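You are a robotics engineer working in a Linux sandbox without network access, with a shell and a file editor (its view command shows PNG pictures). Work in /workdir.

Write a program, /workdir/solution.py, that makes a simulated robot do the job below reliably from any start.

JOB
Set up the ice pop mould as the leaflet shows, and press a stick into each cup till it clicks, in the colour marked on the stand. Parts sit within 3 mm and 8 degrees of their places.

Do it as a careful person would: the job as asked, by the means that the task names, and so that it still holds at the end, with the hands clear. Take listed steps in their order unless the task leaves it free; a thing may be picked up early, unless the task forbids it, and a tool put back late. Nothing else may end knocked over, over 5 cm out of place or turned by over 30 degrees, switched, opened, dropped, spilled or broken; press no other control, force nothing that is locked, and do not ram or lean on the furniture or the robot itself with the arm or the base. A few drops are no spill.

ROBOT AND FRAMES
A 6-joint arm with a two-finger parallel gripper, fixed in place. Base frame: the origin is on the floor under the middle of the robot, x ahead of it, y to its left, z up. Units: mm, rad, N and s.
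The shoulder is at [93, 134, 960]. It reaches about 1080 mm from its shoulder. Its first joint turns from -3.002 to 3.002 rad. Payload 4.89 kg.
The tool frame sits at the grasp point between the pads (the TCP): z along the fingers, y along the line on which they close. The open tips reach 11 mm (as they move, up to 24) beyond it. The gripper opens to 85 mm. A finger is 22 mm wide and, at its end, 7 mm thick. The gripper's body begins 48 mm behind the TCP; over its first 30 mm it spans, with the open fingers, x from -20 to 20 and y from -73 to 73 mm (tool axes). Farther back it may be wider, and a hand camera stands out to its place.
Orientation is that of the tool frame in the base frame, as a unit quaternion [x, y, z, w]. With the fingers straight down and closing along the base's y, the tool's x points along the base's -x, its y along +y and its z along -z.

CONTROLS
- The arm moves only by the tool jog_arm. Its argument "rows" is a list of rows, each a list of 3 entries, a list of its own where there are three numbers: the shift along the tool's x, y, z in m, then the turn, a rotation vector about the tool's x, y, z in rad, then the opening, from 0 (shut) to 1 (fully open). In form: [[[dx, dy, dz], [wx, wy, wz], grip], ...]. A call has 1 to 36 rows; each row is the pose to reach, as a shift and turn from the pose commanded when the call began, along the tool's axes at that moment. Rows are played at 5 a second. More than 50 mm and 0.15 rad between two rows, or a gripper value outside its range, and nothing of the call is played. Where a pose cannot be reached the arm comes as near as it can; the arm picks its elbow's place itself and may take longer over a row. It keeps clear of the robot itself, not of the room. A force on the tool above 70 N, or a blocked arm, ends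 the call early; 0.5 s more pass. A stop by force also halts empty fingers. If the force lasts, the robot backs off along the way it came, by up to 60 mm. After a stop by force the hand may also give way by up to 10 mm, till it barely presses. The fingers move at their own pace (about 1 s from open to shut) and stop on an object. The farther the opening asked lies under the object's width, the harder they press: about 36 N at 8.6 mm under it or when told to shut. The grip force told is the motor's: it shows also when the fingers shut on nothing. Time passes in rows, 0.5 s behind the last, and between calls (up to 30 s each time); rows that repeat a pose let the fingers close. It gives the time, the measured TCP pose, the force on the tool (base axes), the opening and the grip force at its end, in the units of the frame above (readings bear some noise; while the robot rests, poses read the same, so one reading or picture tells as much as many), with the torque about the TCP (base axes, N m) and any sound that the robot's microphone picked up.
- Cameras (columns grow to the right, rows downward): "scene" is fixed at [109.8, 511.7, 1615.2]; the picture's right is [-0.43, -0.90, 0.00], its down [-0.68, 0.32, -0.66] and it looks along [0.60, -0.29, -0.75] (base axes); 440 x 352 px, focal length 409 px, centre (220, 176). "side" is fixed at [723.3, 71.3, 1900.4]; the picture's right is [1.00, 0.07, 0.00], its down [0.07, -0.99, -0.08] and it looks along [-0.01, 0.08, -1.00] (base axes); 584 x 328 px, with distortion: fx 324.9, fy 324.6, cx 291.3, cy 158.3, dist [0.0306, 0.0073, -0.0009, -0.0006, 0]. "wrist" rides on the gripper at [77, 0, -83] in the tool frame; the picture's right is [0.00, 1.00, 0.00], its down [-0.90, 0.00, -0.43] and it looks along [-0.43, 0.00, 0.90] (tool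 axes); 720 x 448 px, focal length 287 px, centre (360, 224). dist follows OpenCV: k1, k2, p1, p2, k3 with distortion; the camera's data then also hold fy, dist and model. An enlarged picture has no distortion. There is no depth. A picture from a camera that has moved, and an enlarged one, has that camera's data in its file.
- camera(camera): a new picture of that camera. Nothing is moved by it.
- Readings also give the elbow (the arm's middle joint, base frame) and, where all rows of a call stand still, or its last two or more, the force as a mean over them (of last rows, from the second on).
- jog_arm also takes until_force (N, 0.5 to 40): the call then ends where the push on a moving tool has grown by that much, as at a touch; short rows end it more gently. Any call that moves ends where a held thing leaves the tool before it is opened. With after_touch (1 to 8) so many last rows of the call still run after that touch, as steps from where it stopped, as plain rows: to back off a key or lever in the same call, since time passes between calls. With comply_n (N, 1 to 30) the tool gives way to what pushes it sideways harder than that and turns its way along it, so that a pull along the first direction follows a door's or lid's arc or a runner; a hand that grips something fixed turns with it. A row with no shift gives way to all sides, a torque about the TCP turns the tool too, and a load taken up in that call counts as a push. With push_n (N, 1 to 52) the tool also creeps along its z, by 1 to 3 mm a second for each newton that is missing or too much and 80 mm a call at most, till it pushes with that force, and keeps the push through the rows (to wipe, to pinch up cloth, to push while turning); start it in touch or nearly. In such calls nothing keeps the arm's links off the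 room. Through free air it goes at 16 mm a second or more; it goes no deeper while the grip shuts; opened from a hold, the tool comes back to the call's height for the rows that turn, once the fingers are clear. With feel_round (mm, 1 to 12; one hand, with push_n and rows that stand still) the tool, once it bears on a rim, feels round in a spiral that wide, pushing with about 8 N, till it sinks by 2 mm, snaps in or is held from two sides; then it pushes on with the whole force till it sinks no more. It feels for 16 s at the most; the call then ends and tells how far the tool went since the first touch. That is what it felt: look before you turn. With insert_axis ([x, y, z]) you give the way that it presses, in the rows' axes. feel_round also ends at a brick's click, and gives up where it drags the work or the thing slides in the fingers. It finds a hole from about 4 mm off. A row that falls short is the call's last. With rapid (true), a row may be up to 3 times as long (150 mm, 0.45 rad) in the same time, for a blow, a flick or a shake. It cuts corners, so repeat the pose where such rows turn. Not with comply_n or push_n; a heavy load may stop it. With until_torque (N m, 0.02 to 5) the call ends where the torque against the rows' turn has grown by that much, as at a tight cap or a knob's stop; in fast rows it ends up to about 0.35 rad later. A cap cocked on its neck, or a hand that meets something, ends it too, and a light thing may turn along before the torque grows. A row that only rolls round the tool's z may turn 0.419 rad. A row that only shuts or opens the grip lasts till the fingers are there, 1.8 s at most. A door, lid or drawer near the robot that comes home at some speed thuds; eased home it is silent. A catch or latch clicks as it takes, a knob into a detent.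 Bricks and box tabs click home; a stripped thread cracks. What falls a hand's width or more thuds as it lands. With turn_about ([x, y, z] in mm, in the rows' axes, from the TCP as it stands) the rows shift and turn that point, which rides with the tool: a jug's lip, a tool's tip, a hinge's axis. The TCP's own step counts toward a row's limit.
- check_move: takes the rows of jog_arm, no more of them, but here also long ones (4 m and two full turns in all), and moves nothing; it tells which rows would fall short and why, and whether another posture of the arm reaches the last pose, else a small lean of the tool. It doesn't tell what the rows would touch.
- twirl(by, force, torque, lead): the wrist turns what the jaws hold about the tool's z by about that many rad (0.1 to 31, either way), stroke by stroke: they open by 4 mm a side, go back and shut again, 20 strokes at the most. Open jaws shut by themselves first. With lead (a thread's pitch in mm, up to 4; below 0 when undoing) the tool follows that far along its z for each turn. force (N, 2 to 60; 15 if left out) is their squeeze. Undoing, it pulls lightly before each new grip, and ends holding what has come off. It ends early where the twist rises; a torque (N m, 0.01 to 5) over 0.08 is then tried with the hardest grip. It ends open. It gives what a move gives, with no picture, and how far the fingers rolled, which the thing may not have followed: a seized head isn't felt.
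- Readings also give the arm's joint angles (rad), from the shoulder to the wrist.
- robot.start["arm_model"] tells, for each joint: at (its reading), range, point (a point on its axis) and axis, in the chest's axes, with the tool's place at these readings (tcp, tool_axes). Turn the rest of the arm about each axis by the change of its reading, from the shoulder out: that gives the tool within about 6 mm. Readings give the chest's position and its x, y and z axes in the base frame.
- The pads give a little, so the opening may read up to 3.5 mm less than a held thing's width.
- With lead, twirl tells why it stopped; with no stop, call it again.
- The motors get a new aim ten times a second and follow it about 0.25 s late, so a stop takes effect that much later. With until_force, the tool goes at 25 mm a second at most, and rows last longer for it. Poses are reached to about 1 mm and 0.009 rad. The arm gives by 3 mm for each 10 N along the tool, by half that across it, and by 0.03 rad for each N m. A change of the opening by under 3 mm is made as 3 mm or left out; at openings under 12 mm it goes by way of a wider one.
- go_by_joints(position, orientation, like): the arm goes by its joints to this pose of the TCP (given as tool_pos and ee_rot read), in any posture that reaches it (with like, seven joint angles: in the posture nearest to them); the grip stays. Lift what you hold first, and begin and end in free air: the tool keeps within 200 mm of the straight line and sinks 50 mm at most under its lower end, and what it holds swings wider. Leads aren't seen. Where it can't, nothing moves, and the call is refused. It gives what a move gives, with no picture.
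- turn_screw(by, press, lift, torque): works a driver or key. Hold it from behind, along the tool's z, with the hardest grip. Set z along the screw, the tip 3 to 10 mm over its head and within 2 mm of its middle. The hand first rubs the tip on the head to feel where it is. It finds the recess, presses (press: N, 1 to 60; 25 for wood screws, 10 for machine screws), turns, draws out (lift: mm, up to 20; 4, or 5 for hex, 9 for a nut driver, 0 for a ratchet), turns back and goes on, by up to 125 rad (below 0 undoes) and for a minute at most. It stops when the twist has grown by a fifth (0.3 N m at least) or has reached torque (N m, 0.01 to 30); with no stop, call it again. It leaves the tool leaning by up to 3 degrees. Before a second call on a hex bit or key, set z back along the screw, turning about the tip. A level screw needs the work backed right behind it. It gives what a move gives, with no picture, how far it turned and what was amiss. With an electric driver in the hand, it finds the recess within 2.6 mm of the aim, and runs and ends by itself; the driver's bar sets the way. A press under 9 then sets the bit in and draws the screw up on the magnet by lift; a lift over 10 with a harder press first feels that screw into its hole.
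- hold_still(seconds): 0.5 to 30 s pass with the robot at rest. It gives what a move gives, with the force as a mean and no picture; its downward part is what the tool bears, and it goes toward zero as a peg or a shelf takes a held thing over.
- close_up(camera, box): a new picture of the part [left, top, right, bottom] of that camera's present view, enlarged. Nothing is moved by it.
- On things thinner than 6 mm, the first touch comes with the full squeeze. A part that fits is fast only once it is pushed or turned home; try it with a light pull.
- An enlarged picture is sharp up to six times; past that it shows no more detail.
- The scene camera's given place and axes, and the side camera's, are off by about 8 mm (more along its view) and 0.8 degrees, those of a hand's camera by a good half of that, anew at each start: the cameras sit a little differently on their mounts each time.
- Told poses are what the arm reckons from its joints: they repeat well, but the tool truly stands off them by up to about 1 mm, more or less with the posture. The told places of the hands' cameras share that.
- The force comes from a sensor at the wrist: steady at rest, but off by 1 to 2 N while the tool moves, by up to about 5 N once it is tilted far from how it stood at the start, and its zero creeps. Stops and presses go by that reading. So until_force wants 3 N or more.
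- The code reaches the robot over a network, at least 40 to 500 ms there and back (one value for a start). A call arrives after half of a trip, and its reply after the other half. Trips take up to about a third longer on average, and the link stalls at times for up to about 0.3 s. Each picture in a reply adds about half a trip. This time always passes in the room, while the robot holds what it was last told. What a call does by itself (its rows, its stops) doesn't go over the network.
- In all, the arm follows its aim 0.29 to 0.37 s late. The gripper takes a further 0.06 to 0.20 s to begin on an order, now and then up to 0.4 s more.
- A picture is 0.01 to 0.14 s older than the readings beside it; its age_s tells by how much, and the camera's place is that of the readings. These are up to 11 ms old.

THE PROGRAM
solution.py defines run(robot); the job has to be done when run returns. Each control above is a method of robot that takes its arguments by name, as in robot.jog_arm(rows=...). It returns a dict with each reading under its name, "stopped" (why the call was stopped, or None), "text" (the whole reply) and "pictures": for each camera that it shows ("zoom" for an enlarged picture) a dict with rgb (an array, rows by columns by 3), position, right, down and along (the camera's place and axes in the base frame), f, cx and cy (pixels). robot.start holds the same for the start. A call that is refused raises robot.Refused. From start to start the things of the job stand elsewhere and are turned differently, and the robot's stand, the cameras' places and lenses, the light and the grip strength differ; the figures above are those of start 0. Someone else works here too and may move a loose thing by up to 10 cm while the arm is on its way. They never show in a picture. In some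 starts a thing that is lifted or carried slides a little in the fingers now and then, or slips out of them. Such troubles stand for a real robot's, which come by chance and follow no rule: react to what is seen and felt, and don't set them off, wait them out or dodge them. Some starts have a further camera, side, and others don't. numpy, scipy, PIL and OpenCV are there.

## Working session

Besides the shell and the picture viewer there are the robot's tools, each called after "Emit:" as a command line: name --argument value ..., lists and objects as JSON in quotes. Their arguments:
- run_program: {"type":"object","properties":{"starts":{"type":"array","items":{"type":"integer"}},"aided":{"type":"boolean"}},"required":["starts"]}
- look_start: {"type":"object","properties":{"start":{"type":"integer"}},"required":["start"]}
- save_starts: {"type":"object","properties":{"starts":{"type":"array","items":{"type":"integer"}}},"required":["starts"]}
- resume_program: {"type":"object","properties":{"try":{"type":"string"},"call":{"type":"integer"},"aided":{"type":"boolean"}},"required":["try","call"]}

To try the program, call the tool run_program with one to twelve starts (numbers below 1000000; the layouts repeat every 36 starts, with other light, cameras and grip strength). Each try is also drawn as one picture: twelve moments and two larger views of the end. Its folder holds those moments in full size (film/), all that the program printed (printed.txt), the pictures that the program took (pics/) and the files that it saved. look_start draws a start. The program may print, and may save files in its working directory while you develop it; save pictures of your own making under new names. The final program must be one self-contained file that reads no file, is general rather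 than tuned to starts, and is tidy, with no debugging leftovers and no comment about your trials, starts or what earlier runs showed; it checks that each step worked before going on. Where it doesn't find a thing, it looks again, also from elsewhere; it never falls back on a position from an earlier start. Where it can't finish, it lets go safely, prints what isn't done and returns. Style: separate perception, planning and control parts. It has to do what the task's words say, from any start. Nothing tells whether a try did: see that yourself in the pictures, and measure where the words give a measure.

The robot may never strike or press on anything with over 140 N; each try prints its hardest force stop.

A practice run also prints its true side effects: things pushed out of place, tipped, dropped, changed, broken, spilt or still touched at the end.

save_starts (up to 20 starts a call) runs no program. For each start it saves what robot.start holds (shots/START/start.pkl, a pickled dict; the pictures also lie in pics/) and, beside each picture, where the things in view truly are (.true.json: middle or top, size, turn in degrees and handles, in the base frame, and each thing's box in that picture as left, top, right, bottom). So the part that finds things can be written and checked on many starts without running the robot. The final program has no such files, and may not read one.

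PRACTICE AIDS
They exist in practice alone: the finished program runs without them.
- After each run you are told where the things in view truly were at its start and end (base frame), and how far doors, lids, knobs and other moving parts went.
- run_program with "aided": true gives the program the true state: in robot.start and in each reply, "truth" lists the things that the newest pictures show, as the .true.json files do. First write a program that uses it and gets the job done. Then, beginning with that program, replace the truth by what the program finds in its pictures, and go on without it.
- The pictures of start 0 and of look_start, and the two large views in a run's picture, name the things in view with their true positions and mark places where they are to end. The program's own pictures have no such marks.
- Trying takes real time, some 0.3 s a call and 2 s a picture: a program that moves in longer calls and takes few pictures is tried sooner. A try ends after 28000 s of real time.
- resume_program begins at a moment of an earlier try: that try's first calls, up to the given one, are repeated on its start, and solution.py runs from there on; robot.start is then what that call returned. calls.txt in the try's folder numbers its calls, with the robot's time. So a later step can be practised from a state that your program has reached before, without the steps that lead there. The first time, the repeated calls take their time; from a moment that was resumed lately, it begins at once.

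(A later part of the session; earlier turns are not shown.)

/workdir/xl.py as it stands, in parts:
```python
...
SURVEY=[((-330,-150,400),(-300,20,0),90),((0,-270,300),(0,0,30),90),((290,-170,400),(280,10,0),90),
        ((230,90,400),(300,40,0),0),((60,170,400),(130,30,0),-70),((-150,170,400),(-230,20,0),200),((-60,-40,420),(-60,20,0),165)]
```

```bash
cd /workdir; cat > lg.sh <<'E'
#!/bin/bash
# lg.sh RUN [full]
f=$(ls -d /workdir/runs/$1*)/dev.log
if [ -z "$2" ]; then grep -E "ADVANCE|SETBACK|SURVEY|NO MOVE|END|Error|heard|False" $f | cut -c1-200; else cut -c1-190 $f; fi
E
chmod +x lg.sh; ./lg.sh 017
```

```text
[162] ADVANCE back left stick t 362.8 cpu 15 | stick red [394.3 -59.   18.8] yaw 156.4 tilt 110.3 head 68 -> ToParking stem cost 2.6+0.7 w 10 slant 120 lean 10/13
[180] ADVANCE back left stick t 415.3 cpu 25 | stick red [-401.7  -59.1   19. ] yaw 154.5 tilt 109.8 head -119 -> ToSeat loosely  cost 5.6+3.4 w 23 slant 75 lean 35/75
[198] ADVANCE back left stick t 461.9 cpu 28 | stick red [-57.4  32.6 130.6] yaw 61.2 tilt 0.4 head 46 -> ToSeat in place  cost 0.3+0.6 w 12 slant 0 lean 0/0
[211]     jog 16 {'until_force': 36.7} t 492.0 [-53.6  31.6 141.8] F [-0.4 -0.   5.4] op 11.8 ff 35.7 heard: snap / stopped in row 15: force
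[214] ADVANCE back middle stick t 497.6 cpu 30 | stick yellow [175.2  25.4  77.1] yaw -179.1 tilt 0.9 head -95 -> ToSeat  cost 0.3+1.1 w 12 slant 0 lean 1/0
[228]     jog 6 {'until_force': 6.4} t 530.7 [  0.4  32.3 136.2] F [-0.4 -0.4  1.3] op 11.8 ff 35.6 heard: snap / stopped in row 6: force
[231] ADVANCE back right stick t 535.5 cpu 34 | stick green [230.   -9.2  71.6] yaw -163.9 tilt 1.1 head -85 -> ToSeat  cost 0.5+0.6 w 12 slant 0 lean 1/0
[246]     jog 9 {'until_force': 22.0} t 567.3 [ 57.   32.4 143.9] F [ 0.4 -1.5  2.3] op 11.8 ff 36.1 heard: snap / stopped in row 9: force
[249] ADVANCE front middle stick t 572.2 cpu 44 | stick yellow [ 185.9 -128.1   20.4] yaw -42.4 tilt 107.0 head -56 -> ToParking  cost 0.8+0.6 w 13 slant 113 lean 6/6
[265] ADVANCE front middle stick t 613.3 cpu 52 | stick yellow [-400.   -13.7   17.9] yaw -63.2 tilt 107.6 head -60 -> ToSeat loosely  cost 3.8+2.9 w 12 slant 75 lean 33/75
[283] ADVANCE front middle stick t 656.2 cpu 62 | stick yellow [  0.4 -31.7 118.4] yaw -45.5 tilt 0.9 head -59 -> ToSeat in place  cost 0.0+1.1 w 12 slant 0 lean 1/0
[294]     jog 10 {'until_force': 22.2} t 685.5 [ -1.5 -29.7 135.8] F [-1.7 -2.7  5.8] op 11.8 ff 35.7 heard: snap / stopped in row 10: force
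[297] ADVANCE front right stick t 690.6 cpu 70 | stick green [306.4  -7.1  74.5] yaw 100.8 tilt 6.5 head -88 -> ToSeat  cost 0.6+0.7 w 12 slant 7 lean 14/8
[310]     jog 5 {'until_force': 18.0} t 725.9 [ 63.  -29.8 146.1] F [-0.4 -0.8  8.5] op 11.8 ff 35.3 heard: snap
[314] ADVANCE front left stick t 731.8 cpu 73 | stick red [367.   -3.9  19.9] yaw -106.4 tilt 84.7 head -175 -> ToParking stem cost 3.0+0.8 w 9 slant 82 lean 30/25
[330] ADVANCE front left stick t 767.9 cpu 75 | stick red [-399.8  -13.4   18.4] yaw 65.2 tilt 107.3 head -120 -> ToSeat loosely  cost 3.8+3.4 w 13 slant 75 lean 32/75
[348] ADVANCE front left stick t 802.6 cpu 77 | stick red [-55.8 -30.5 126.8] yaw 104.1 tilt 0.4 head -45 -> ToSeat in place  cost 0.0+1.1 w 12 slant 0 lean 0/0
[358]     jog 6 {'until_force': 6.8} t 826.0 [-55.1 -29.2 135.2] F [-0.3 -1.   1.3] op 11.8 ff 36.2 heard: snap / stopped in row 5: force
[378] SURVEY 7 views; marks ['red', 'yellow', 'green'] seated 14 loose 0 board [-0.1 -0.2] yaw 0.1
[378] END cpu 83
```

View /workdir/runs/017_start0/film.png

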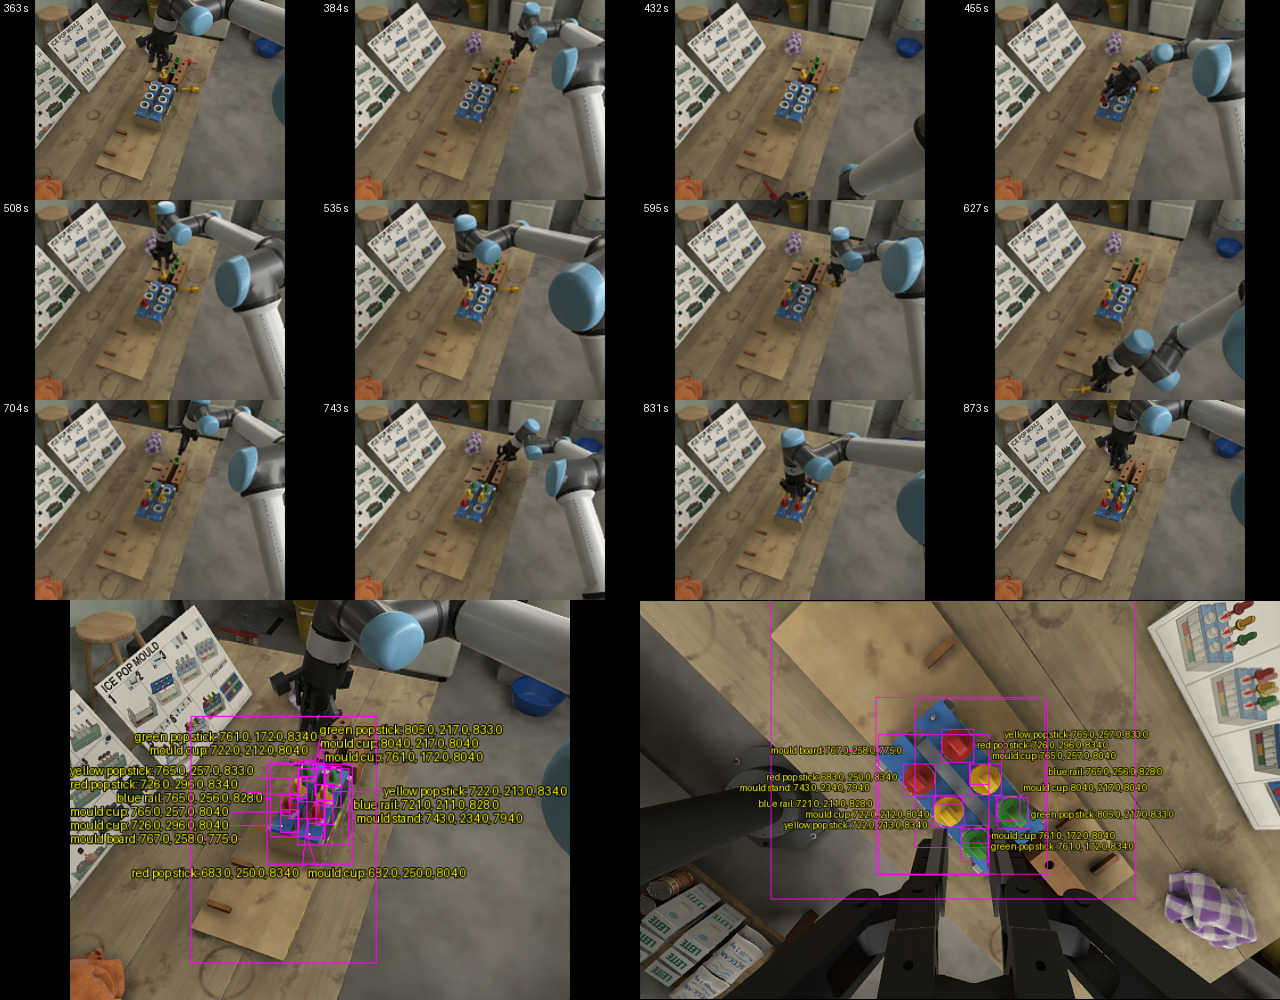

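```bash
cd /workdir; ./lg.sh 017 f | sed -n '15,50p;88,125p'; ./lg.sh 017 f | grep mould | tail -8
```

```text
[180] ADVANCE back left stick t 415.3 cpu 25 | stick red [-401.7  -59.1   19. ] yaw 154.5 tilt 109.8 head -119 -> ToSeat loosely  cost 5.6+3.4 w 23 slant 75 lean 35/75
[181]     jog 3 {} t 424.6 [-379.8  -22.9  189.6] F [ 0.2 -0.4  0. ] op 38.1 ff 0.1 
[183]    confirm True stick red [-400.9  -57.8   18.6] yaw 151.5 tilt 109.7 head -119 moved [-0.3  0.9 -1.3  0.1  0.1  8.6] edges 0.87/123 share 0.98/1.00
[185]     jog 6 {'until_force': 5.0} t 435.5 [-418.8  -92.    27.6] F [-0.4 -0.8  1. ] op 38.1 ff 0.0 
[186]     jog 3 {} t 437.4 [-418.9  -92.1   27.7] F [ 0.  -0.7  1.2] op 23.7 ff 35.9 
[187]     jog 7 {'until_force': 10.0} t 440.2 [-419.2  -91.9   67.7] F [ 0.1 -1.  -0.1] op 23.7 ff 35.9 
[188]    confirm True stick red [-400.   -56.7   59. ] yaw 149.3 tilt 109.9 head -120 moved [-0.2  0.5 -1.4  0.2  0.6  4.9] edges 0.88/76 share 0.94/0.86
[190]    confirm True stick red [-54.8  32.  194. ] yaw 60.1 tilt 0.2 head 39 moved [-0.  -0.3  0.4 -0.1  0.1  0.3] edges 0.88/77 share 0.99/0.86
[190]    mould True [ 0.7 -0.4  9.2] yaw -0.10
[190]    hover: tool [-37.   19.2 158. ] part [-55.2  31.7 123.2] lean 75 grip [-27.7  -0.3  30.5] slant 74.8 off [ 1.3 -0.7 -0.1 -0.2 -0.1 -0.1]
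[192]     jog 17 {'until_force': 5.0} t 452.5 [-37.6  20.  172.6] F [ 1.1 -0.4 -1.9] op 23.7 ff 36.1 stopped in row 15: force
[193]     jog 5 {'until_force': 18.0} t 454.3 [-37.3  20.2 165. ] F [ 1.8 -1.6 11.7] op 23.7 ff 35.5 
[195]     jog 3 {} t 456.9 [-38.1  20.1 165.4] F [ 0.9 -1.2 -0.7] op 33.3 ff 0.1 
[196]     jog 8 {'until_force': 10.0} t 460.1 [  2.3  -8.  177.9] F [ 1.7 -0.4 -0.4] op 33.3 ff 0.0 
[197]    confirm True stick red [-57.4  32.6 130.6] yaw 61.2 tilt 0.4 head 46 moved [-0.3  2.3  2.5  0.1  0.4  1.3] edges 0.39/88 share 0.99/0.86
[198] ADVANCE back left stick t 461.9 cpu 28 | stick red [-57.4  32.6 130.6] yaw 61.2 tilt 0.4 head 46 -> ToSeat in place  cost 0.3+0.6 w 12 slant 0 lean 0/0
[199]     jog 3 {} t 465.0 [  2.9  -7.6 190.2] F [ 1.9 -1.3 -1.5] op 25.9 ff 0.1 
[201]    confirm True stick red [-55.6  31.8 131.5] yaw 63.5 tilt 0.7 head -125 moved [ 0.1 -2.   0.9 -0.2 -1.1  2.3] edges 0.89/88 share 0.99/0.86
[203]     jog 6 {'until_force': 5.0} t 473.7 [-56.2  31.7 169.6] F [-0.   0.1  0.4] op 25.9 ff 0.0 
[204]     jog 3 {} t 475.6 [-56.2  31.7 169.7] F [0.2 0.2 0.6] op 11.8 ff 35.8 
[205]    confirm True stick red [-56.4  31.5 134.1] yaw 63.2 tilt 4.1 head -157 moved [-0.7 -0.5  2.8 -2.6 -2.1 -0.3] edges 0.86/47 share 0.98/0.55
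[207]     jog 8 {'until_force': 18.0} t 481.5 [-53.1  30.4 146.4] F [-0.6 -1.3 11.9] op 11.8 ff 35.7 
[208]     jog 6 {'until_force': 3.0} t 482.9 [-53.1  30.4 146.7] F [-0.1 -0.4  2.2] op 11.8 ff 36.0 stopped in row 3: force
[209]     jog 12 {'until_force': 21.8} t 485.4 [-53.1  30.6 145.7] F [ 0.1 -0.5  3.9] op 11.8 ff 35.5 stopped in row 9: force
[210]     jog 14 {'until_force': 30.1} t 488.4 [-53.3  31.  145.4] F [-0.5 -0.5  5.3] op 11.8 ff 36.0 stopped in row 12: force
[211]     jog 16 {'until_force': 36.7} t 492.0 [-53.6  31.6 141.8] F [-0.4 -0.   5.4] op 11.8 ff 35.7 heard: snap / stopped in row 15: force
[212]     jog 3 {} t 494.4 [-53.6  31.4 141.8] F [ 0.5 -0.6  0.4] op 20.7 ff 0.0 
[213]     jog 8 {'until_force': 10.0} t 497.6 [-51.4  28.7 190.6] F [-0.1 -0.1  0. ] op 20.7 ff 0.1 
[214]    confirm True stick red [-55.7  32.1 104.7] yaw -0.9 tilt 0.5 head -18 moved [-0.5  0.4 -2.2  0.1  0.5 -0.8] edges 0.90/94 share 0.99/0.67
[214]   SEATED back left stick
[214] ADVANCE back middle stick t 497.6 cpu 30 | stick yellow [175.2  25.4  77.1] yaw -179.1 tilt 0.9 head -95 -> ToSeat  cost 0.3+1.1 w 12 slant 0 lean 1/0
[215]     jog 3 {} t 501.8 [-51.4  28.7 190.5] F [ 0.  -0.4  0. ] op 25.5 ff 0.0 
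[217]    confirm True stick yellow [175.2  25.2  76.7] yaw -179.8 tilt 0.4 head 123 moved [ 0.   0.2 -0.4  1.2  0.1 -0.8] edges 0.92/88 share 0.99/0.76
[219]     jog 6 {'until_force': 5.0} t 512.4 [175.6  26.  107.2] F [-0.1 -0.4  1. ] op 25.5 ff 0.0 
[220]     jog 3 {} t 514.3 [175.6  26.  107.4] F [ 0.  -0.4  0.9] op 11.8 ff 36.0 
[221]     jog 9 {'until_force': 10.0} t 518.2 [176.4  26.  177.4] F [-0.6 -0.  -0.4] op 11.8 ff 35.8 
[259]    hover: tool [-386.9  -37.3   27.9] part [-399.9  -14.9   19.7] lean 3 grip [-26.4   0.1   6.8] slant 110.2 off [ 1.7 -0.4  3.4  0.2  0.  -0.1]
[261]     jog 11 {'until_force': 5.0} t 606.1 [-386.4  -37.3   27.3] F [ 0.1 -0.4  3.2] op 11.8 ff 35.5 
[262]     jog 3 {} t 607.6 [-386.6  -37.3   26.3] F [-0.4 -0.3  0.8] op 20.7 ff 0.1 
[263]     jog 8 {'until_force': 10.0} t 610.8 [-388.   -35.5   75.7] F [-0.1 -0.4  0.1] op 20.7 ff 0.0 
[264]    confirm True stick yellow [-400.   -13.7   17.9] yaw -63.2 tilt 107.6 head -60 moved [-0.6 -0.5 -1.  -0.1 -0.6  1. ] edges 0.95/100 share 0.99/0.86
[265] ADVANCE front middle stick t 613.3 cpu 52 | stick yellow [-400.   -13.7   17.9] yaw -63.2 tilt 107.6 head -60 -> ToSeat loosely  cost 3.8+2.9 w 12 slant 75 lean 33/75
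[266]     jog 3 {} t 622.5 [-389.7  -32.9  191.1] F [ 0.  -0.6  0. ] op 25.5 ff 0.1 
[268]    confirm True stick yellow [-400.5  -13.1   18.9] yaw -59.6 tilt 107.3 head -60 moved [ 0.7  0.1 -0.9  0.   0.3 -1.1] edges 0.93/132 share 0.99/0.98
[270]     jog 6 {'until_force': 5.0} t 629.3 [-385.7  -39.    27.6] F [ 0.8 -0.9 -0.4] op 25.5 ff 0.1 
[271]     jog 3 {} t 631.0 [-385.6  -38.9   27.6] F [ 1.1 -0.8  0. ] op 11.8 ff 36.1 
[272]     jog 7 {'until_force': 10.0} t 633.8 [-385.6  -39.    67.5] F [ 0.1 -0.9 -0.8] op 11.8 ff 36.0 
[273]    confirm True stick yellow [-401.3  -12.2   58.2] yaw -59.7 tilt 108.1 head -60 moved [-0.2  0.  -1.4 -0.1 -0.7 -0.4] edges 0.93/58 share 0.93/0.62
[275]    confirm True stick yellow [ -0.1 -32.7 185.8] yaw -45.7 tilt 0.7 head -54 moved [ 1.3 -0.   1.3  0.1  0.5 -0.4] edges 0.94/55 share 0.97/0.60
[275]    mould True [0.2 0.  8.6] yaw -0.07
[275]    hover: tool [ 12.4 -43.8 139.1] part [  0.2 -32.  113.6] lean 75 grip [-20.2  -0.   23. ] slant 74.9 off [ 0.2  1.   0.6  0.7 -0.7 -0.1]
[277]     jog 17 {'until_force': 5.0} t 646.2 [ 12.  -43.1 165.1] F [ 1.5 -1.3 -1.4] op 11.8 ff 35.8 stopped in row 13: force
[278]     jog 7 {'until_force': 18.0} t 648.4 [ 12.3 -42.6 143.1] F [ 0.7 -1.3  6.8] op 11.8 ff 35.5 
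[280]     jog 3 {} t 651.2 [ 12.3 -42.7 143.2] F [ 1.4 -0.6 -0.1] op 20.7 ff 0.1 
[281]     jog 8 {'until_force': 10.0} t 654.4 [ 46.5 -76.7 155.5] F [ 1.  -0.3 -1. ] op 20.7 ff 0.2 
[282]    confirm True stick yellow [  0.4 -31.7 118.4] yaw -45.5 tilt 0.9 head -59 moved [-0.1  0.3  2.2  0.2  0.9 -0.4] edges 0.47/62 share 0.98/0.69
[283] ADVANCE front middle stick t 656.2 cpu 62 | stick yellow [  0.4 -31.7 118.4] yaw -45.5 tilt 0.9 head -59 -> ToSeat in place  cost 0.0+1.1 w 12 slant 0 lean 1/0
[284]     jog 3 {} t 666.0 [ 45.2 -76.  189.7] F [ 1.6 -0.9 -1.4] op 25.5 ff 0.1 
[286]    confirm True stick yellow [  0.3 -31.6 119. ] yaw -47.1 tilt 0.7 head -55 moved [-0.1  0.   0.6 -0.1 -0.2 -1.6] edges 0.86/94 share 0.94/0.81
[288]     jog 6 {'until_force': 5.0} t 673.9 [  0.9 -32.2 149.5] F [ 0.7 -0.7  0.4] op 25.5 ff 0.0 
[289]     jog 3 {} t 675.8 [  0.9 -32.2 149.3] F [ 0.6 -0.6  0.1] op 11.8 ff 36.3 
[290]    confirm True stick yellow [  0.8 -33.1 116.3] yaw -46.4 tilt 3.0 head -25 moved [ 1.1 -0.5 -2.6 -1.4  2.   0.6] edges 0.87/32 share 0.85/0.36
[292]     jog 5 {'until_force': 18.0} t 680.7 [ -2.2 -30.8 141.5] F [-0.8 -1.5  6.7] op 11.8 ff 36.0 
[293]     jog 6 {'until_force': 7.3} t 682.5 [ -2.  -30.2 139.7] F [ 0.  -2.1  1.8] op 11.8 ff 36.5 stopped in row 6: force
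[294]     jog 10 {'until_force': 22.2} t 685.5 [ -1.5 -29.7 135.8] F [-1.7 -2.7  5.8] op 11.8 ff 35.7 heard: snap / stopped in row 10: force
[295]     jog 3 {} t 687.5 [ -1.3 -29.7 135.9] F [ 0.3 -0.6  1.1] op 20.7 ff 0.1 
[296]     jog 8 {'until_force': 10.0} t 690.6 [ -2.7 -31.  185.3] F [ 0.1  0.1 -0.1] op 20.7 ff 0.1 
[297]    confirm True stick yellow [  0.4 -29.5 104. ] yaw 1.2 tilt 0.6 head -179 moved [ 0.2  2.5  1.3 -0.  -0.6  1.3] edges 0.87/88 share 0.98/0.67
[297]   SEATED front middle stick
[297] ADVANCE front right stick t 690.6 cpu 70 | stick green [306.4  -7.1  74.5] yaw 100.8 tilt 6.5 head -88 -> ToSeat  cost 0.6+0.7 w 12 slant 7 lean 14/8
[298]     jog 3 {} t 700.3 [ -2.6 -31.  185.2] F [ 0.1  0.  -0.4] op 25.5 ff 0.0 
[300]    confirm True stick green [306.2  -6.8  73.7] yaw 102.7 tilt 6.1 head -70 moved [ 0.3  0.1 -0.9  1.9  0.4  1.9] edges 0.78/94 share 0.94/0.95
[302]     jog 6 {'until_force': 5.0} t 708.0 [307.8 -11.6 111.9] F [ 0.4 -0.6  0.6] op 25.5 ff 0.1 
[303]     jog 3 {} t 709.9 [308.  -11.8 112. ] F [ 0.4 -0.8  0.4] op 11.8 ff 36.0 
[190]    mould True [ 0.7 -0.4  9.2] yaw -0.10
[224]    mould True [0.2 0.1 9. ] yaw 0.10
[241]    mould True [-0.3  0.1  8.8] yaw 0.02
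[275]    mould True [0.2 0.  8.6] yaw -0.07
[307]    mould True [-0.2  0.6  9. ] yaw 0.08
[340]    mould True [0.5 0.5 8. ] yaw -0.04
[378]    mould True [0.1 0.5 9.6] yaw 0.11
```

```bash
cd /workdir && wc -l src/*.py build.py dev.py && cat build.py dev.py lg.sh
```

```text
   109 src/a_geometry.py
   215 src/b_shapes.py
   276 src/c_fit.py
   224 src/d_find.py
    87 src/e_scene.py
   206 src/f_space.py
   446 src/g_plan.py
   102 src/h_arm.py
    83 src/i_survey.py
   206 src/j_hand.py
    73 src/k_job.py
     9 build.py
   102 dev.py
  2138 total
# usage: build.py [dev [run call]]
import sys,glob
s='\n\n\n'.join(open(f).read().strip('\n') for f in sorted(glob.glob('/workdir/src/*.py')))+'\n'
if 'dev' in sys.argv:
    d=open('/workdir/dev.py').read()
    if len(sys.argv)>3: d=d.replace('RESUME = None','RESUME = (%r, %d)'%(sys.argv[2],int(sys.argv[3])))
    s+=d
    if len(sys.argv)>4: s+=open(sys.argv[4]).read()
compile(s,'solution.py','exec'); open('/workdir/solution.py','w').write(s); print(len(s.split('\n')),'lines')


# ---------------------------------------------------------------- development wrapper
import pickle, traceback, time as _time
MAXCALLS, MAXSETBACKS, _SB = 520, 6, [0]
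_LOG = open('dev.log', 'w'); _REC = []; _N = [0]
DEG = np.array([1, 1, 1, 57.3, 57.3, 57.3])
np.set_printoptions(precision=1, suppress=True, linewidth=200)
def LOG(*a):
    print('[%d]' % _N[0], *[round(float(x), 2) if isinstance(x, (float, np.floating)) else x for x in a], file=_LOG, flush=True)
def show(b): return '%s %s %s yaw %.1f tilt %.1f head %.0f'%(b.kind,b.tint,b.pose[:3,3].round(1),np.degrees(yaw_of(b.pose)),np.degrees(tilt_of(b.pose)),np.degrees(np.arctan2(b.pose[1,2],b.pose[0,2])))
def _bodies(bs): return [(b.kind, b.tint, b.pose.copy()) for b in bs if b.kind != 'clutter']
def dump_state(job):
    sc = job.scene
    return dict(frame=job.space.frame, mount=job.arm.lens.mount, gain=job.arm.lens.gain, aim=job.arm.aim, error=job.arm.error,
                asked=job.arm.asked_opening, board=sc.board.pose, stand=sc.stand.pose, front=sc.front, marks=list(sc.marks), clicked=[s.clicked for s in sc.seats],
                loose=_bodies(sc.loose), seats=[_bodies([s.part])[0] if s.part else None for s in sc.seats],
                clutter=np.packbits(sc.clutter[0].shape.solids[0].distances < 0) if sc.clutter else None,
                held=sc.loose.index(job.hand.held) if job.hand and job.hand.held in sc.loose else None, grip=job.hand.grip if job.hand else None)
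def load_state(job, d):
    job.space.frame = d['frame']; a = job.arm; a.lens.mount, a.lens.gain, a.aim, a.error, a.asked_opening = d['mount'], d['gain'], d['aim'], d['error'], d['asked']
    mk = lambda k, t, P: Body(k, SHAPES[k], P, t)
    sc = job.scene = Scene([s for st in job.steps for s in st], Body('board', BOARD, d['board'], 'wood'), mk('stand', 'white', d['stand']), [mk(*b) for b in d['loose']], d['front'])
    sc.marks = d['marks']
    for s, b in zip(sc.seats, d['seats']): s.part = b and mk(*b)
    if d['clutter'] is not None:
        g = grid(*AREA, (5, 340), step=Heap.STEP); f = np.unpackbits(d['clutter'])[:g[..., 0].size].reshape(g.shape[:-1]) > 0
        sc.clutter = [Body('clutter', Shape(plain=[Heap(g, f)]), np.eye(4))]
    job.hand = Hand(a, sc); job.planner = Planner(job.space, sc, job.steps); job.surveys = 1
    for s, c in zip(sc.seats, d.get('clicked', [])): s.clicked = c
    if d['held'] is not None: job.hand.held, job.hand.grip = sc.loose[d['held']], d['grip']
class Recorder:
    def __init__(self, robot):
        self._r = robot; self.start = robot.start; self.Refused = robot.Refused; self.job = None
    def __getattr__(self, name):
        def call(**kw):
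            _N[0] += 1
            if len(_REC) > MAXCALLS or _SB[0] > MAXSETBACKS: raise KeyboardInterrupt('development limit')
            state = dump_state(self.job) if name == 'camera' and self.job and self.job.scene else None
            r = getattr(self._r, name)(**kw)
            opts = {k: v for k, v in kw.items() if k != 'rows'}
            if name == 'jog_arm':
                extra = [l for l in r['text'].split('\n') if l.split(':')[0] not in ('time', 'tool_pos', 'ee_rot', 'ft_force', 'mean force', 'torque', 'opening', 'finger_force', 'joint angles', 'elbow', 'chest position', 'chest axes', 'truth') and not l.startswith('joints allow')]
                if opts or extra or not np.any(kw['rows'][-1][0]) or np.abs(kw['rows'][-1][0]).max() < 1e-6:
                    F = invert(self.job.space.frame)
                    LOG('    jog', len(kw['rows']), opts, 't', r['time'], apply(F, r['tool_pos']), 'F', F[:3, :3] @ r['ft_force'], 'op', r['opening'], 'ff', r['finger_force'], ' / '.join(e.replace('the force on the tool changed by as much as was asked', 'force').split('; the commanded')[0] for e in extra)[:200])
            rec = {k: v for k, v in r.items() if k != 'pictures'}
            rec['pictures'] = {k: dict(p, rgb=cv2.imencode('.png', p['rgb'])[1]) for k, p in r.get('pictures', {}).items()}
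            _REC.append(dict(n=_N[0], name=name, kw=kw, reply=rec, state=state, frame=self.job.space.frame))
            return r
        return call
_STATES = {}
def _wrap(owner, name, before=None, after=None):
    f = owner[name] if isinstance(owner, dict) else getattr(owner, name)
    def g(*a, **k):
        c = before(*a, **k) if before else None
        r = f(*a, **k)
        if after: after(r, c, *a, **k)
        return r
    if isinstance(owner, dict): owner[name] = g
    else: setattr(owner, name, g)
_Q = [None, None]; _INSURVEY = [False]
def _setq(i):
    def f(r, *a, **k): _Q[i] = r
    return f
_wrap(globals(), 'refine', after=_setq(0)); _wrap(globals(), 'shown_share', after=_setq(1))
def _conf(r, c, views, body, *a, **k):
    if not _INSURVEY[0] or not r: LOG('   confirm', r, show(body), 'moved', step_between(c, body.pose) * DEG, 'edges %.2f/%d' % _Q[0], 'share %.2f/%.2f' % _Q[1])
_wrap(globals(), 'confirm', before=lambda v, b, *a, **k: b.pose.copy(), after=_conf)
_wrap(Scene, 'refit_mould', before=lambda s, v: s.stand.pose.copy(), after=lambda r, c, s, v: LOG('   mould', r, s.stand.pose[:3, 3], 'yaw %.2f' % np.degrees(yaw_of(s.stand.pose))))
def _upd(r, c, s, v):
    _INSURVEY[0] = False
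    LOG('SURVEY', len(v), 'views; marks', s.marks, 'seated', len(s.seated), 'loose', len(s.loose), 'board', s.board.pose[:2, 3], 'yaw %.1f' % np.degrees(yaw_of(s.board.pose)))
    for b in s.loose: LOG('     ', show(b))
_wrap(Scene, 'update', before=lambda s, v: _INSURVEY.__setitem__(0, True), after=_upd)
_lean = lambda T: np.degrees(np.arccos(np.clip(-T[2, 2], -1, 1)))
def _adv(job, seat, m):
    _STATES[_N[0]] = dump_state(job); grip = invert(m.grasp.tool) @ m.part.pose; f = m.grasp.hold.flats
    LOG('ADVANCE', seat.name, 't', job.arm.reply['time'], 'cpu %.0f' % _time.process_time(), '|', show(m.part), '->', type(m.goal).__name__ + ' loosely' * m.goal.loosely + ' in place' * m.goal.in_place,
        'stem' * (f is STEM_FLATS) + 'disc' * (f is DISC_FLATS), 'cost %.1f+%.1f w %.0f slant %.0f lean %.0f/%.0f' % (m.grasp.cost, m.placing.cost, m.grasp.hold.width, np.degrees(slant_of(grip)), _lean(m.grasp.tool), _lean(m.placing.tool)))
_wrap(Job, 'advance', before=_adv)
_wrap(Planner, 'next_move', after=lambda r, c, *a: r is None and LOG('NO MOVE'))
_wrap(Scene, 'put_in', after=lambda r, c, s, p, seat: LOG('  SEATED', seat.name))
_wrap(Hand, '_hover', after=lambda r, c, h, g: LOG('   hover: tool', r.tool[:3, 3], 'part', r.part[:3, 3], 'lean %.0f' % _lean(r.tool), 'grip', h.grip[:3, 3], 'slant %.1f' % np.degrees(slant_of(h.grip)), 'off', step_between(h.arm.pose, shift(z=g.lift) @ r.tool) * DEG))
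_wrap(Surveyor, '_reframe', after=lambda r, c, s, P, *a, **k: LOG('reframe', step_between(np.eye(4), P) * DEG))
_oldinit = Setback.__init__
def _sb(self, *a): _oldinit(self, *a); LOG('SETBACK', *a); _SB[0] += 1
Setback.__init__ = _sb
RESUME = None
def run(robot):
    rec = Recorder(robot)
    if RESUME:
        old = pickle.load(open('/workdir/runs/%s/rec.pkl' % RESUME[0], 'rb'))
        rec.start = dict(old['start'], **robot.start); rec.start['arm_model'] = old['start']['arm_model']; _N[0] = RESUME[1]
    job = rec.job = Job(rec)
    if RESUME: load_state(job, old['states'][RESUME[1]])
    try: experiment(job, rec) if 'experiment' in globals() else job.run()
    except BaseException:
        LOG(traceback.format_exc()); print(traceback.format_exc()[-300:])
    finally:
        pickle.dump(dict(rec=_REC, states=_STATES, start=dict(rec.start), final=dump_state(job) if job.scene else None), open('rec.pkl', 'wb'))
        LOG('END cpu %.0f' % _time.process_time())
#!/bin/bash
# lg.sh RUN [full]
f=$(ls -d /workdir/runs/$1*)/dev.log
if [ -z "$2" ]; then grep -E "ADVANCE|SETBACK|SURVEY|NO MOVE|END|Error|heard|False" $f | cut -c1-200; else cut -c1-190 $f; fi
```

```bash
cd /workdir && cat src/j_hand.py src/k_job.py
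```

```text
# ======================================================================================
# Control: taking and placing
# ======================================================================================

CLEAR_HEIGHT = 190.0
TOUCH = 5.0                                         # N; the push that counts as a touch
STEM_DRAG = 18.0                                    # N; more than the drag of a stem going into its cup
PRESS_FORCES = (14.0, 24.0, 34.0, 42.0)             # N
SQUEEZE = dict(rail=7.0, cup=4.0, stick=30.0)       # the opening asked lies this far under the width
PLAY = dict(rail=3.0, cup=4.0, stick=46.0)          # first touched lower than this, a part has found its place
RETRY_OFFSETS = [(0, 0), (0, 0), (1.5, 0), (-1.5, 0), (0, 1.5), (0, -1.5)]
NEAR = np.array([2.5, 2.5, 2.5, 0.06, 0.06, 0.15])
IN_FINGERS = np.array([8, 8, 8, 0.3, 0.3, 0.06])


class Hand:
    """Picks parts up and puts them down, checking each step by sight and touch."""

    def __init__(self, arm, scene):
        self.arm, self.space, self.scene = arm, arm.space, scene
        self.held = self.grip = None    # the part in the fingers, and its pose in the tool frame
        self.grip_doubt = FREE
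        self.lifted_from = None         # the tool's pose before the lift, while the part hangs free

    def make(self, move, wary):
        """Carries a move out. If wary, it first makes sure of the things round the part, too."""
        self._take(move.part, move.grasp, wary)
        if not move.goal.in_place:
            self._lift()
        self._measure_grip(self.arm.look())
        self._put(move.goal)

    def put_away(self):
        """Lets go of whatever is still held, on free ground or where it came from, and rises."""
        if self.lifted_from is not None and self.arm.holding:
            with contextlib.suppress(Setback):
                self._put(ToParking(self.scene, self.space.shoulder))
        if self.lifted_from is not None and self.arm.holding:
            with contextlib.suppress(Setback):
                self._go(shift(z=lift_for(self.held) + 10) @ self.lifted_from)
            self.arm.move(shift(z=self.lifted_from[2, 3] - self.arm.pose[2, 3]) @ self.arm.pose, until_force=TOUCH)
        if self.held and self.arm.holding:
            self._let_go()
        self.held = self.lifted_from = None
        self._rise()

    def _go(self, tool):
        """Travels to a pose by a clear way."""
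        path = self._route(tool)
        if path is None:
            raise Setback("there is no clear way")
        if not self.arm.follow(path):
            raise Setback("the move was cut short")

    def _route(self, tool):
        load = load_of(self.held, self.grip) if self.held else None
        return self.space.route(self.arm.pose, tool, self.arm.opening, self.scene.obstacles(self.held), load)

    def _rise(self):
        """Brings the empty hand up, clear of all the work."""
        joints = self.space.raised(self.arm.pose, CLEAR_HEIGHT)
        if joints is not None and self.arm.pose[2, 3] < CLEAR_HEIGHT - 5:
            tool = self.space.tools(joints)[0]
            try:
                self._go(tool)
            except Setback:
                self.arm.move(tool, until_force=2 * TOUCH)

    def _take(self, part, grasp, wary):
        """Shuts the fingers on a part."""
        self.arm.set_opening(grasp.opening)
        self._go(grasp.tool @ shift(z=-BACK_OFF))
        tool = self._aim_at(part, grasp, wary)
        self.arm.move(tool @ shift(z=-BACK_OFF + 5))
        if not self.arm.move(tool, until_force=TOUCH):
            if distance(self.arm.pose, tool) > min(4, grasp.hold.depth - 2):
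                self.arm.move(tool @ shift(z=-BACK_OFF))
                raise Setback(f"the fingers met something on the way to a {part.kind}")
            self.arm.move(shift(z=0.8) @ self.arm.pose)
        self.arm.latched = False
        self.arm.set_opening(max(grasp.hold.width - SQUEEZE[part.kind], 0))
        self.held, self.grip, self.grip_doubt = part, invert(self.arm.pose) @ part.pose, FREE
        if not self.arm.holding:
            self._let_go(grasp.opening)
            raise Setback(f"the fingers shut beside a {part.kind}")
        settled = grasp.hold.settled(self.grip, self.arm.opening)
        if settled is not None:
            self.grip, self.grip_doubt = settled, FREE if grasp.hold.flats is DISC_FLATS else IN_FINGERS

    def _aim_at(self, part, grasp, wary):
        """Looks at the part from close by, and lets the planned grasp follow it."""
        scene, before, views = self.scene, part.pose, [self.arm.look()]
        if not confirm(views, part, scene.things(part), NEAR):
            raise Setback(f"a {part.kind} is not where it was seen")
        if wary and any(is_missing(views, other, scene.things(other)) for other in scene.loose
                        if other is not part and distance(other.pose, grasp.tool) < 250):
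            raise Setback("something near has been moved")
        return followed(grasp, part, before)

    def _lift(self):
        start = self.arm.pose
        if not self.arm.move(shift(z=lift_for(self.held)) @ start, rest=2, until_force=2 * TOUCH):
            if self.arm.holding:
                self.arm.move(start, until_force=TOUCH)
            raise Setback(f"a {self.held.kind} did not come up")
        self.lifted_from = start

    def _measure_grip(self, view):
        """Finds how the part sits in the fingers, also after it has slid."""
        part, others = self.held, self.scene.things(self.held)
        part.pose = view.tool @ self.grip
        if not confirm([view], part, others, self.grip_doubt):
            slides = scatter(np.tile(np.eye(4), (600, 1, 1)), (6, 1, 6, 0.03, 0.3, 0.03), np.random.default_rng(0))
            found = best_pose(Evidence([view], part.tint, others), part.kind, view.tool @ slides @ self.grip)
            part.pose = pose(found[:3, 3], axes_from(found[:3, 2], part.pose[:3, 0]))
            if not confirm([view], part, others, self.grip_doubt):
                raise Setback(f"the {part.kind} is not seen in the fingers")
        self.grip = invert(view.tool) @ part.pose

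    def _placings(self, goal):
        return placings(self.space, self.held, self.grip, self.arm.opening, goal,
                        self.scene.obstacles(self.held), self.arm.pose)

    def _hover(self, goal):
        """Brings the held part over its goal, and corrects by sight till it hangs right."""
        for attempt in range(5):
            placing = next((placing for placing in self._placings(goal)[:8]
                            if self._route(shift(z=goal.lift) @ placing.tool) is not None), None)
            if placing is None:
                raise Setback(f"the {self.held.kind} cannot be put down as it is held")
            above = shift(z=goal.lift) @ placing.tool
            off = np.abs(step_between(self.arm.pose, above))
            if attempt and off[:3].max() < 4 and off[3:].max() < 0.05:
                return placing
            self._go(above)
            view = self.arm.look()
            self._measure_grip(view)
            if isinstance(goal, ToSeat) and not self.scene.refit_mould([view]):
                raise Setback("the stand is not where it was seen")
        raise Setback(f"the {self.held.kind} keeps shifting in the fingers")

    def _lower(self, goal):
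        """Lowers the held part till it has found its place; after a miss it looks and tries again."""
        for offset in RETRY_OFFSETS:
            placing = self._hover(goal)
            tool = shift(*offset) @ placing.tool
            above = shift(z=goal.lift) @ tool
            self.arm.move(above, rest=1)
            self.arm.move(shift(z=-1.5) @ tool, step=5.0, until_force=TOUCH)
            if not self.arm.holding:
                raise Setback(f"the {self.held.kind} slipped out")
            play = 20.0
            if isinstance(goal, ToSeat):
                play = PLAY[self.held.kind] - goal.loosely * (placing.part[2, 3] - goal.place[2, 3])
            if self.arm.pose[2, 3] - tool[2, 3] < play:
                self.lifted_from = None
                return tool
            self.arm.move(above, rest=2)
        raise Setback(f"the {self.held.kind} does not go into its place")

    def _set_straight(self, goal):
        """Turns a stick that stands in its cup upright and the right way round, at its present height."""
        found = self._placings(goal)
        if not found:
            raise Setback("the stick cannot be turned as it is held")
        now = self.arm.pose @ self.grip
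        way = step_between(now, shift(z=max(now[2, 3] - found[0].part[2, 3], 0)) @ found[0].part)
        path = [now @ nudge(share * way) @ invert(self.grip) for share in np.linspace(0, 1, 20)]
        if not self.arm.play(paced(path, 3.0), rest=1):
            raise Setback("the stick does not turn")
        return found[0].tool

    def _push_in(self, goal, tool):
        """Pushes a stick into its cup and then, unless it is to stay loose, harder and harder till it clicks."""
        arm, seat = self.arm, goal.seat
        clicked_before = seat.clicked and goal.in_place
        if arm.pose[2, 3] > tool[2, 3] + 4:
            arm.move(tool, step=5.0, until_force=STEM_DRAG)
        for force in () if goal.loosely else PRESS_FORCES[:1 if clicked_before else None]:
            if not arm.latched:
                arm.move(shift(z=-0.5 * force) @ tool, step=2.0, until_force=float(np.clip(force - arm.push, 3, 40)))
        arm.ease()
        seat.clicked = clicked_before

    def _let_go(self, opening=None):
        self.held.pose = self.arm.pose @ self.grip
        self.held = self.lifted_from = None
        self.arm.set_opening(opening or self.arm.opening + RELEASE_PLAY)
        self.arm.move(self.arm.pose @ shift(z=-BACK_OFF), rest=2, until_force=2 * TOUCH)

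    def _put(self, goal):
        """Puts the held part down at its goal, and makes sure that it is there."""
        part, scene, seating = self.held, self.scene, isinstance(goal, ToSeat)
        tool = self._set_straight(goal) if goal.in_place else self._lower(goal)
        if seating and part.kind == "stick":
            self._push_in(goal, tool)
        self._let_go()
        views, guesses = [self.arm.look()], []
        if seating:
            goal.seat.clicked |= self.arm.latched
            guesses = [pose(goal.place[:3, 3], axes_from(Z, part.pose[:3, 0]))]
        if not confirm(views, part, scene.things(part), NEAR if seating else FREE, guesses):
            raise Setback(f"the {part.kind} is not seen where it was put")
        if seating and goal.seat.fits(part, scene.stand) and (part.kind != "stick" or goal.seat.clicked):
            scene.put_in(part, goal.seat)
        self._rise()
# ======================================================================================
# Control: the job
# ======================================================================================

MOST_SURVEYS = 3        # in a row, for a part that is not found or cannot be reached


class Job:
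    """Works through the leaflet's steps. After any setback it looks again and plans anew."""

    def __init__(self, robot):
        self.robot, self.space = robot, Space(robot.start)
        self.arm = Arm(robot, self.space)
        self.surveyor = Surveyor(self.arm)
        self.steps = leaflet_steps()
        self.seats = [seat for step in self.steps for seat in step]
        self.scene = self.hand = self.planner = None
        self.surveys = 0                # since the latest move

    def begin(self):
        self.scene = self.surveyor.first_survey(self.seats)
        self.hand = Hand(self.arm, self.scene)
        self.planner = Planner(self.space, self.scene, self.steps)
        self.surveys = 1

    def survey(self):
        self.surveyor.survey(self.scene)
        self.surveys += 1

    def advance(self, seat, move):
        """Makes one move toward filling the seat."""
        seat.attempts += 1
        move.part.tries += 1
        self.surveys = 0
        try:
            self.hand.make(move, wary=seat.setbacks < 2)
        except (Setback, self.robot.Refused) as setback:
            print(f"{seat.name}: {setback}")
            seat.setbacks += 1
            self.hand.put_away()
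            self.survey()

    def work(self):
        """Fills the seats. The work is looked over before the first stick goes in, and at the end."""
        sticks_begun = False
        while (seats := self.planner.open_seats()) or not self.surveys:
            if not self.surveys and (not seats or seats[0].kind == "stick" and not sticks_begun):
                self.survey()
                continue
            sticks_begun |= seats[0].kind == "stick"
            choice = self.planner.next_move(self.arm.pose)
            if choice:
                self.advance(*choice)
            elif self.surveys < MOST_SURVEYS:
                self.survey()
            else:
                for seat in seats:
                    print(f"{seat.name}: no way is found to bring a part there")
                    seat.attempts = MOST_ATTEMPTS

    def run(self):
        try:
            if not self.scene:
                self.begin()
            self.work()
        except (Setback, self.robot.Refused) as setback:
            print(f"The job is given up: {setback}")
        left = [seat.name for seat in self.seats if not seat.part]
        print(f"Not done: {', '.join(left)}." if left else "The mould is set up.")


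def run(robot):
    Job(robot).run()
```

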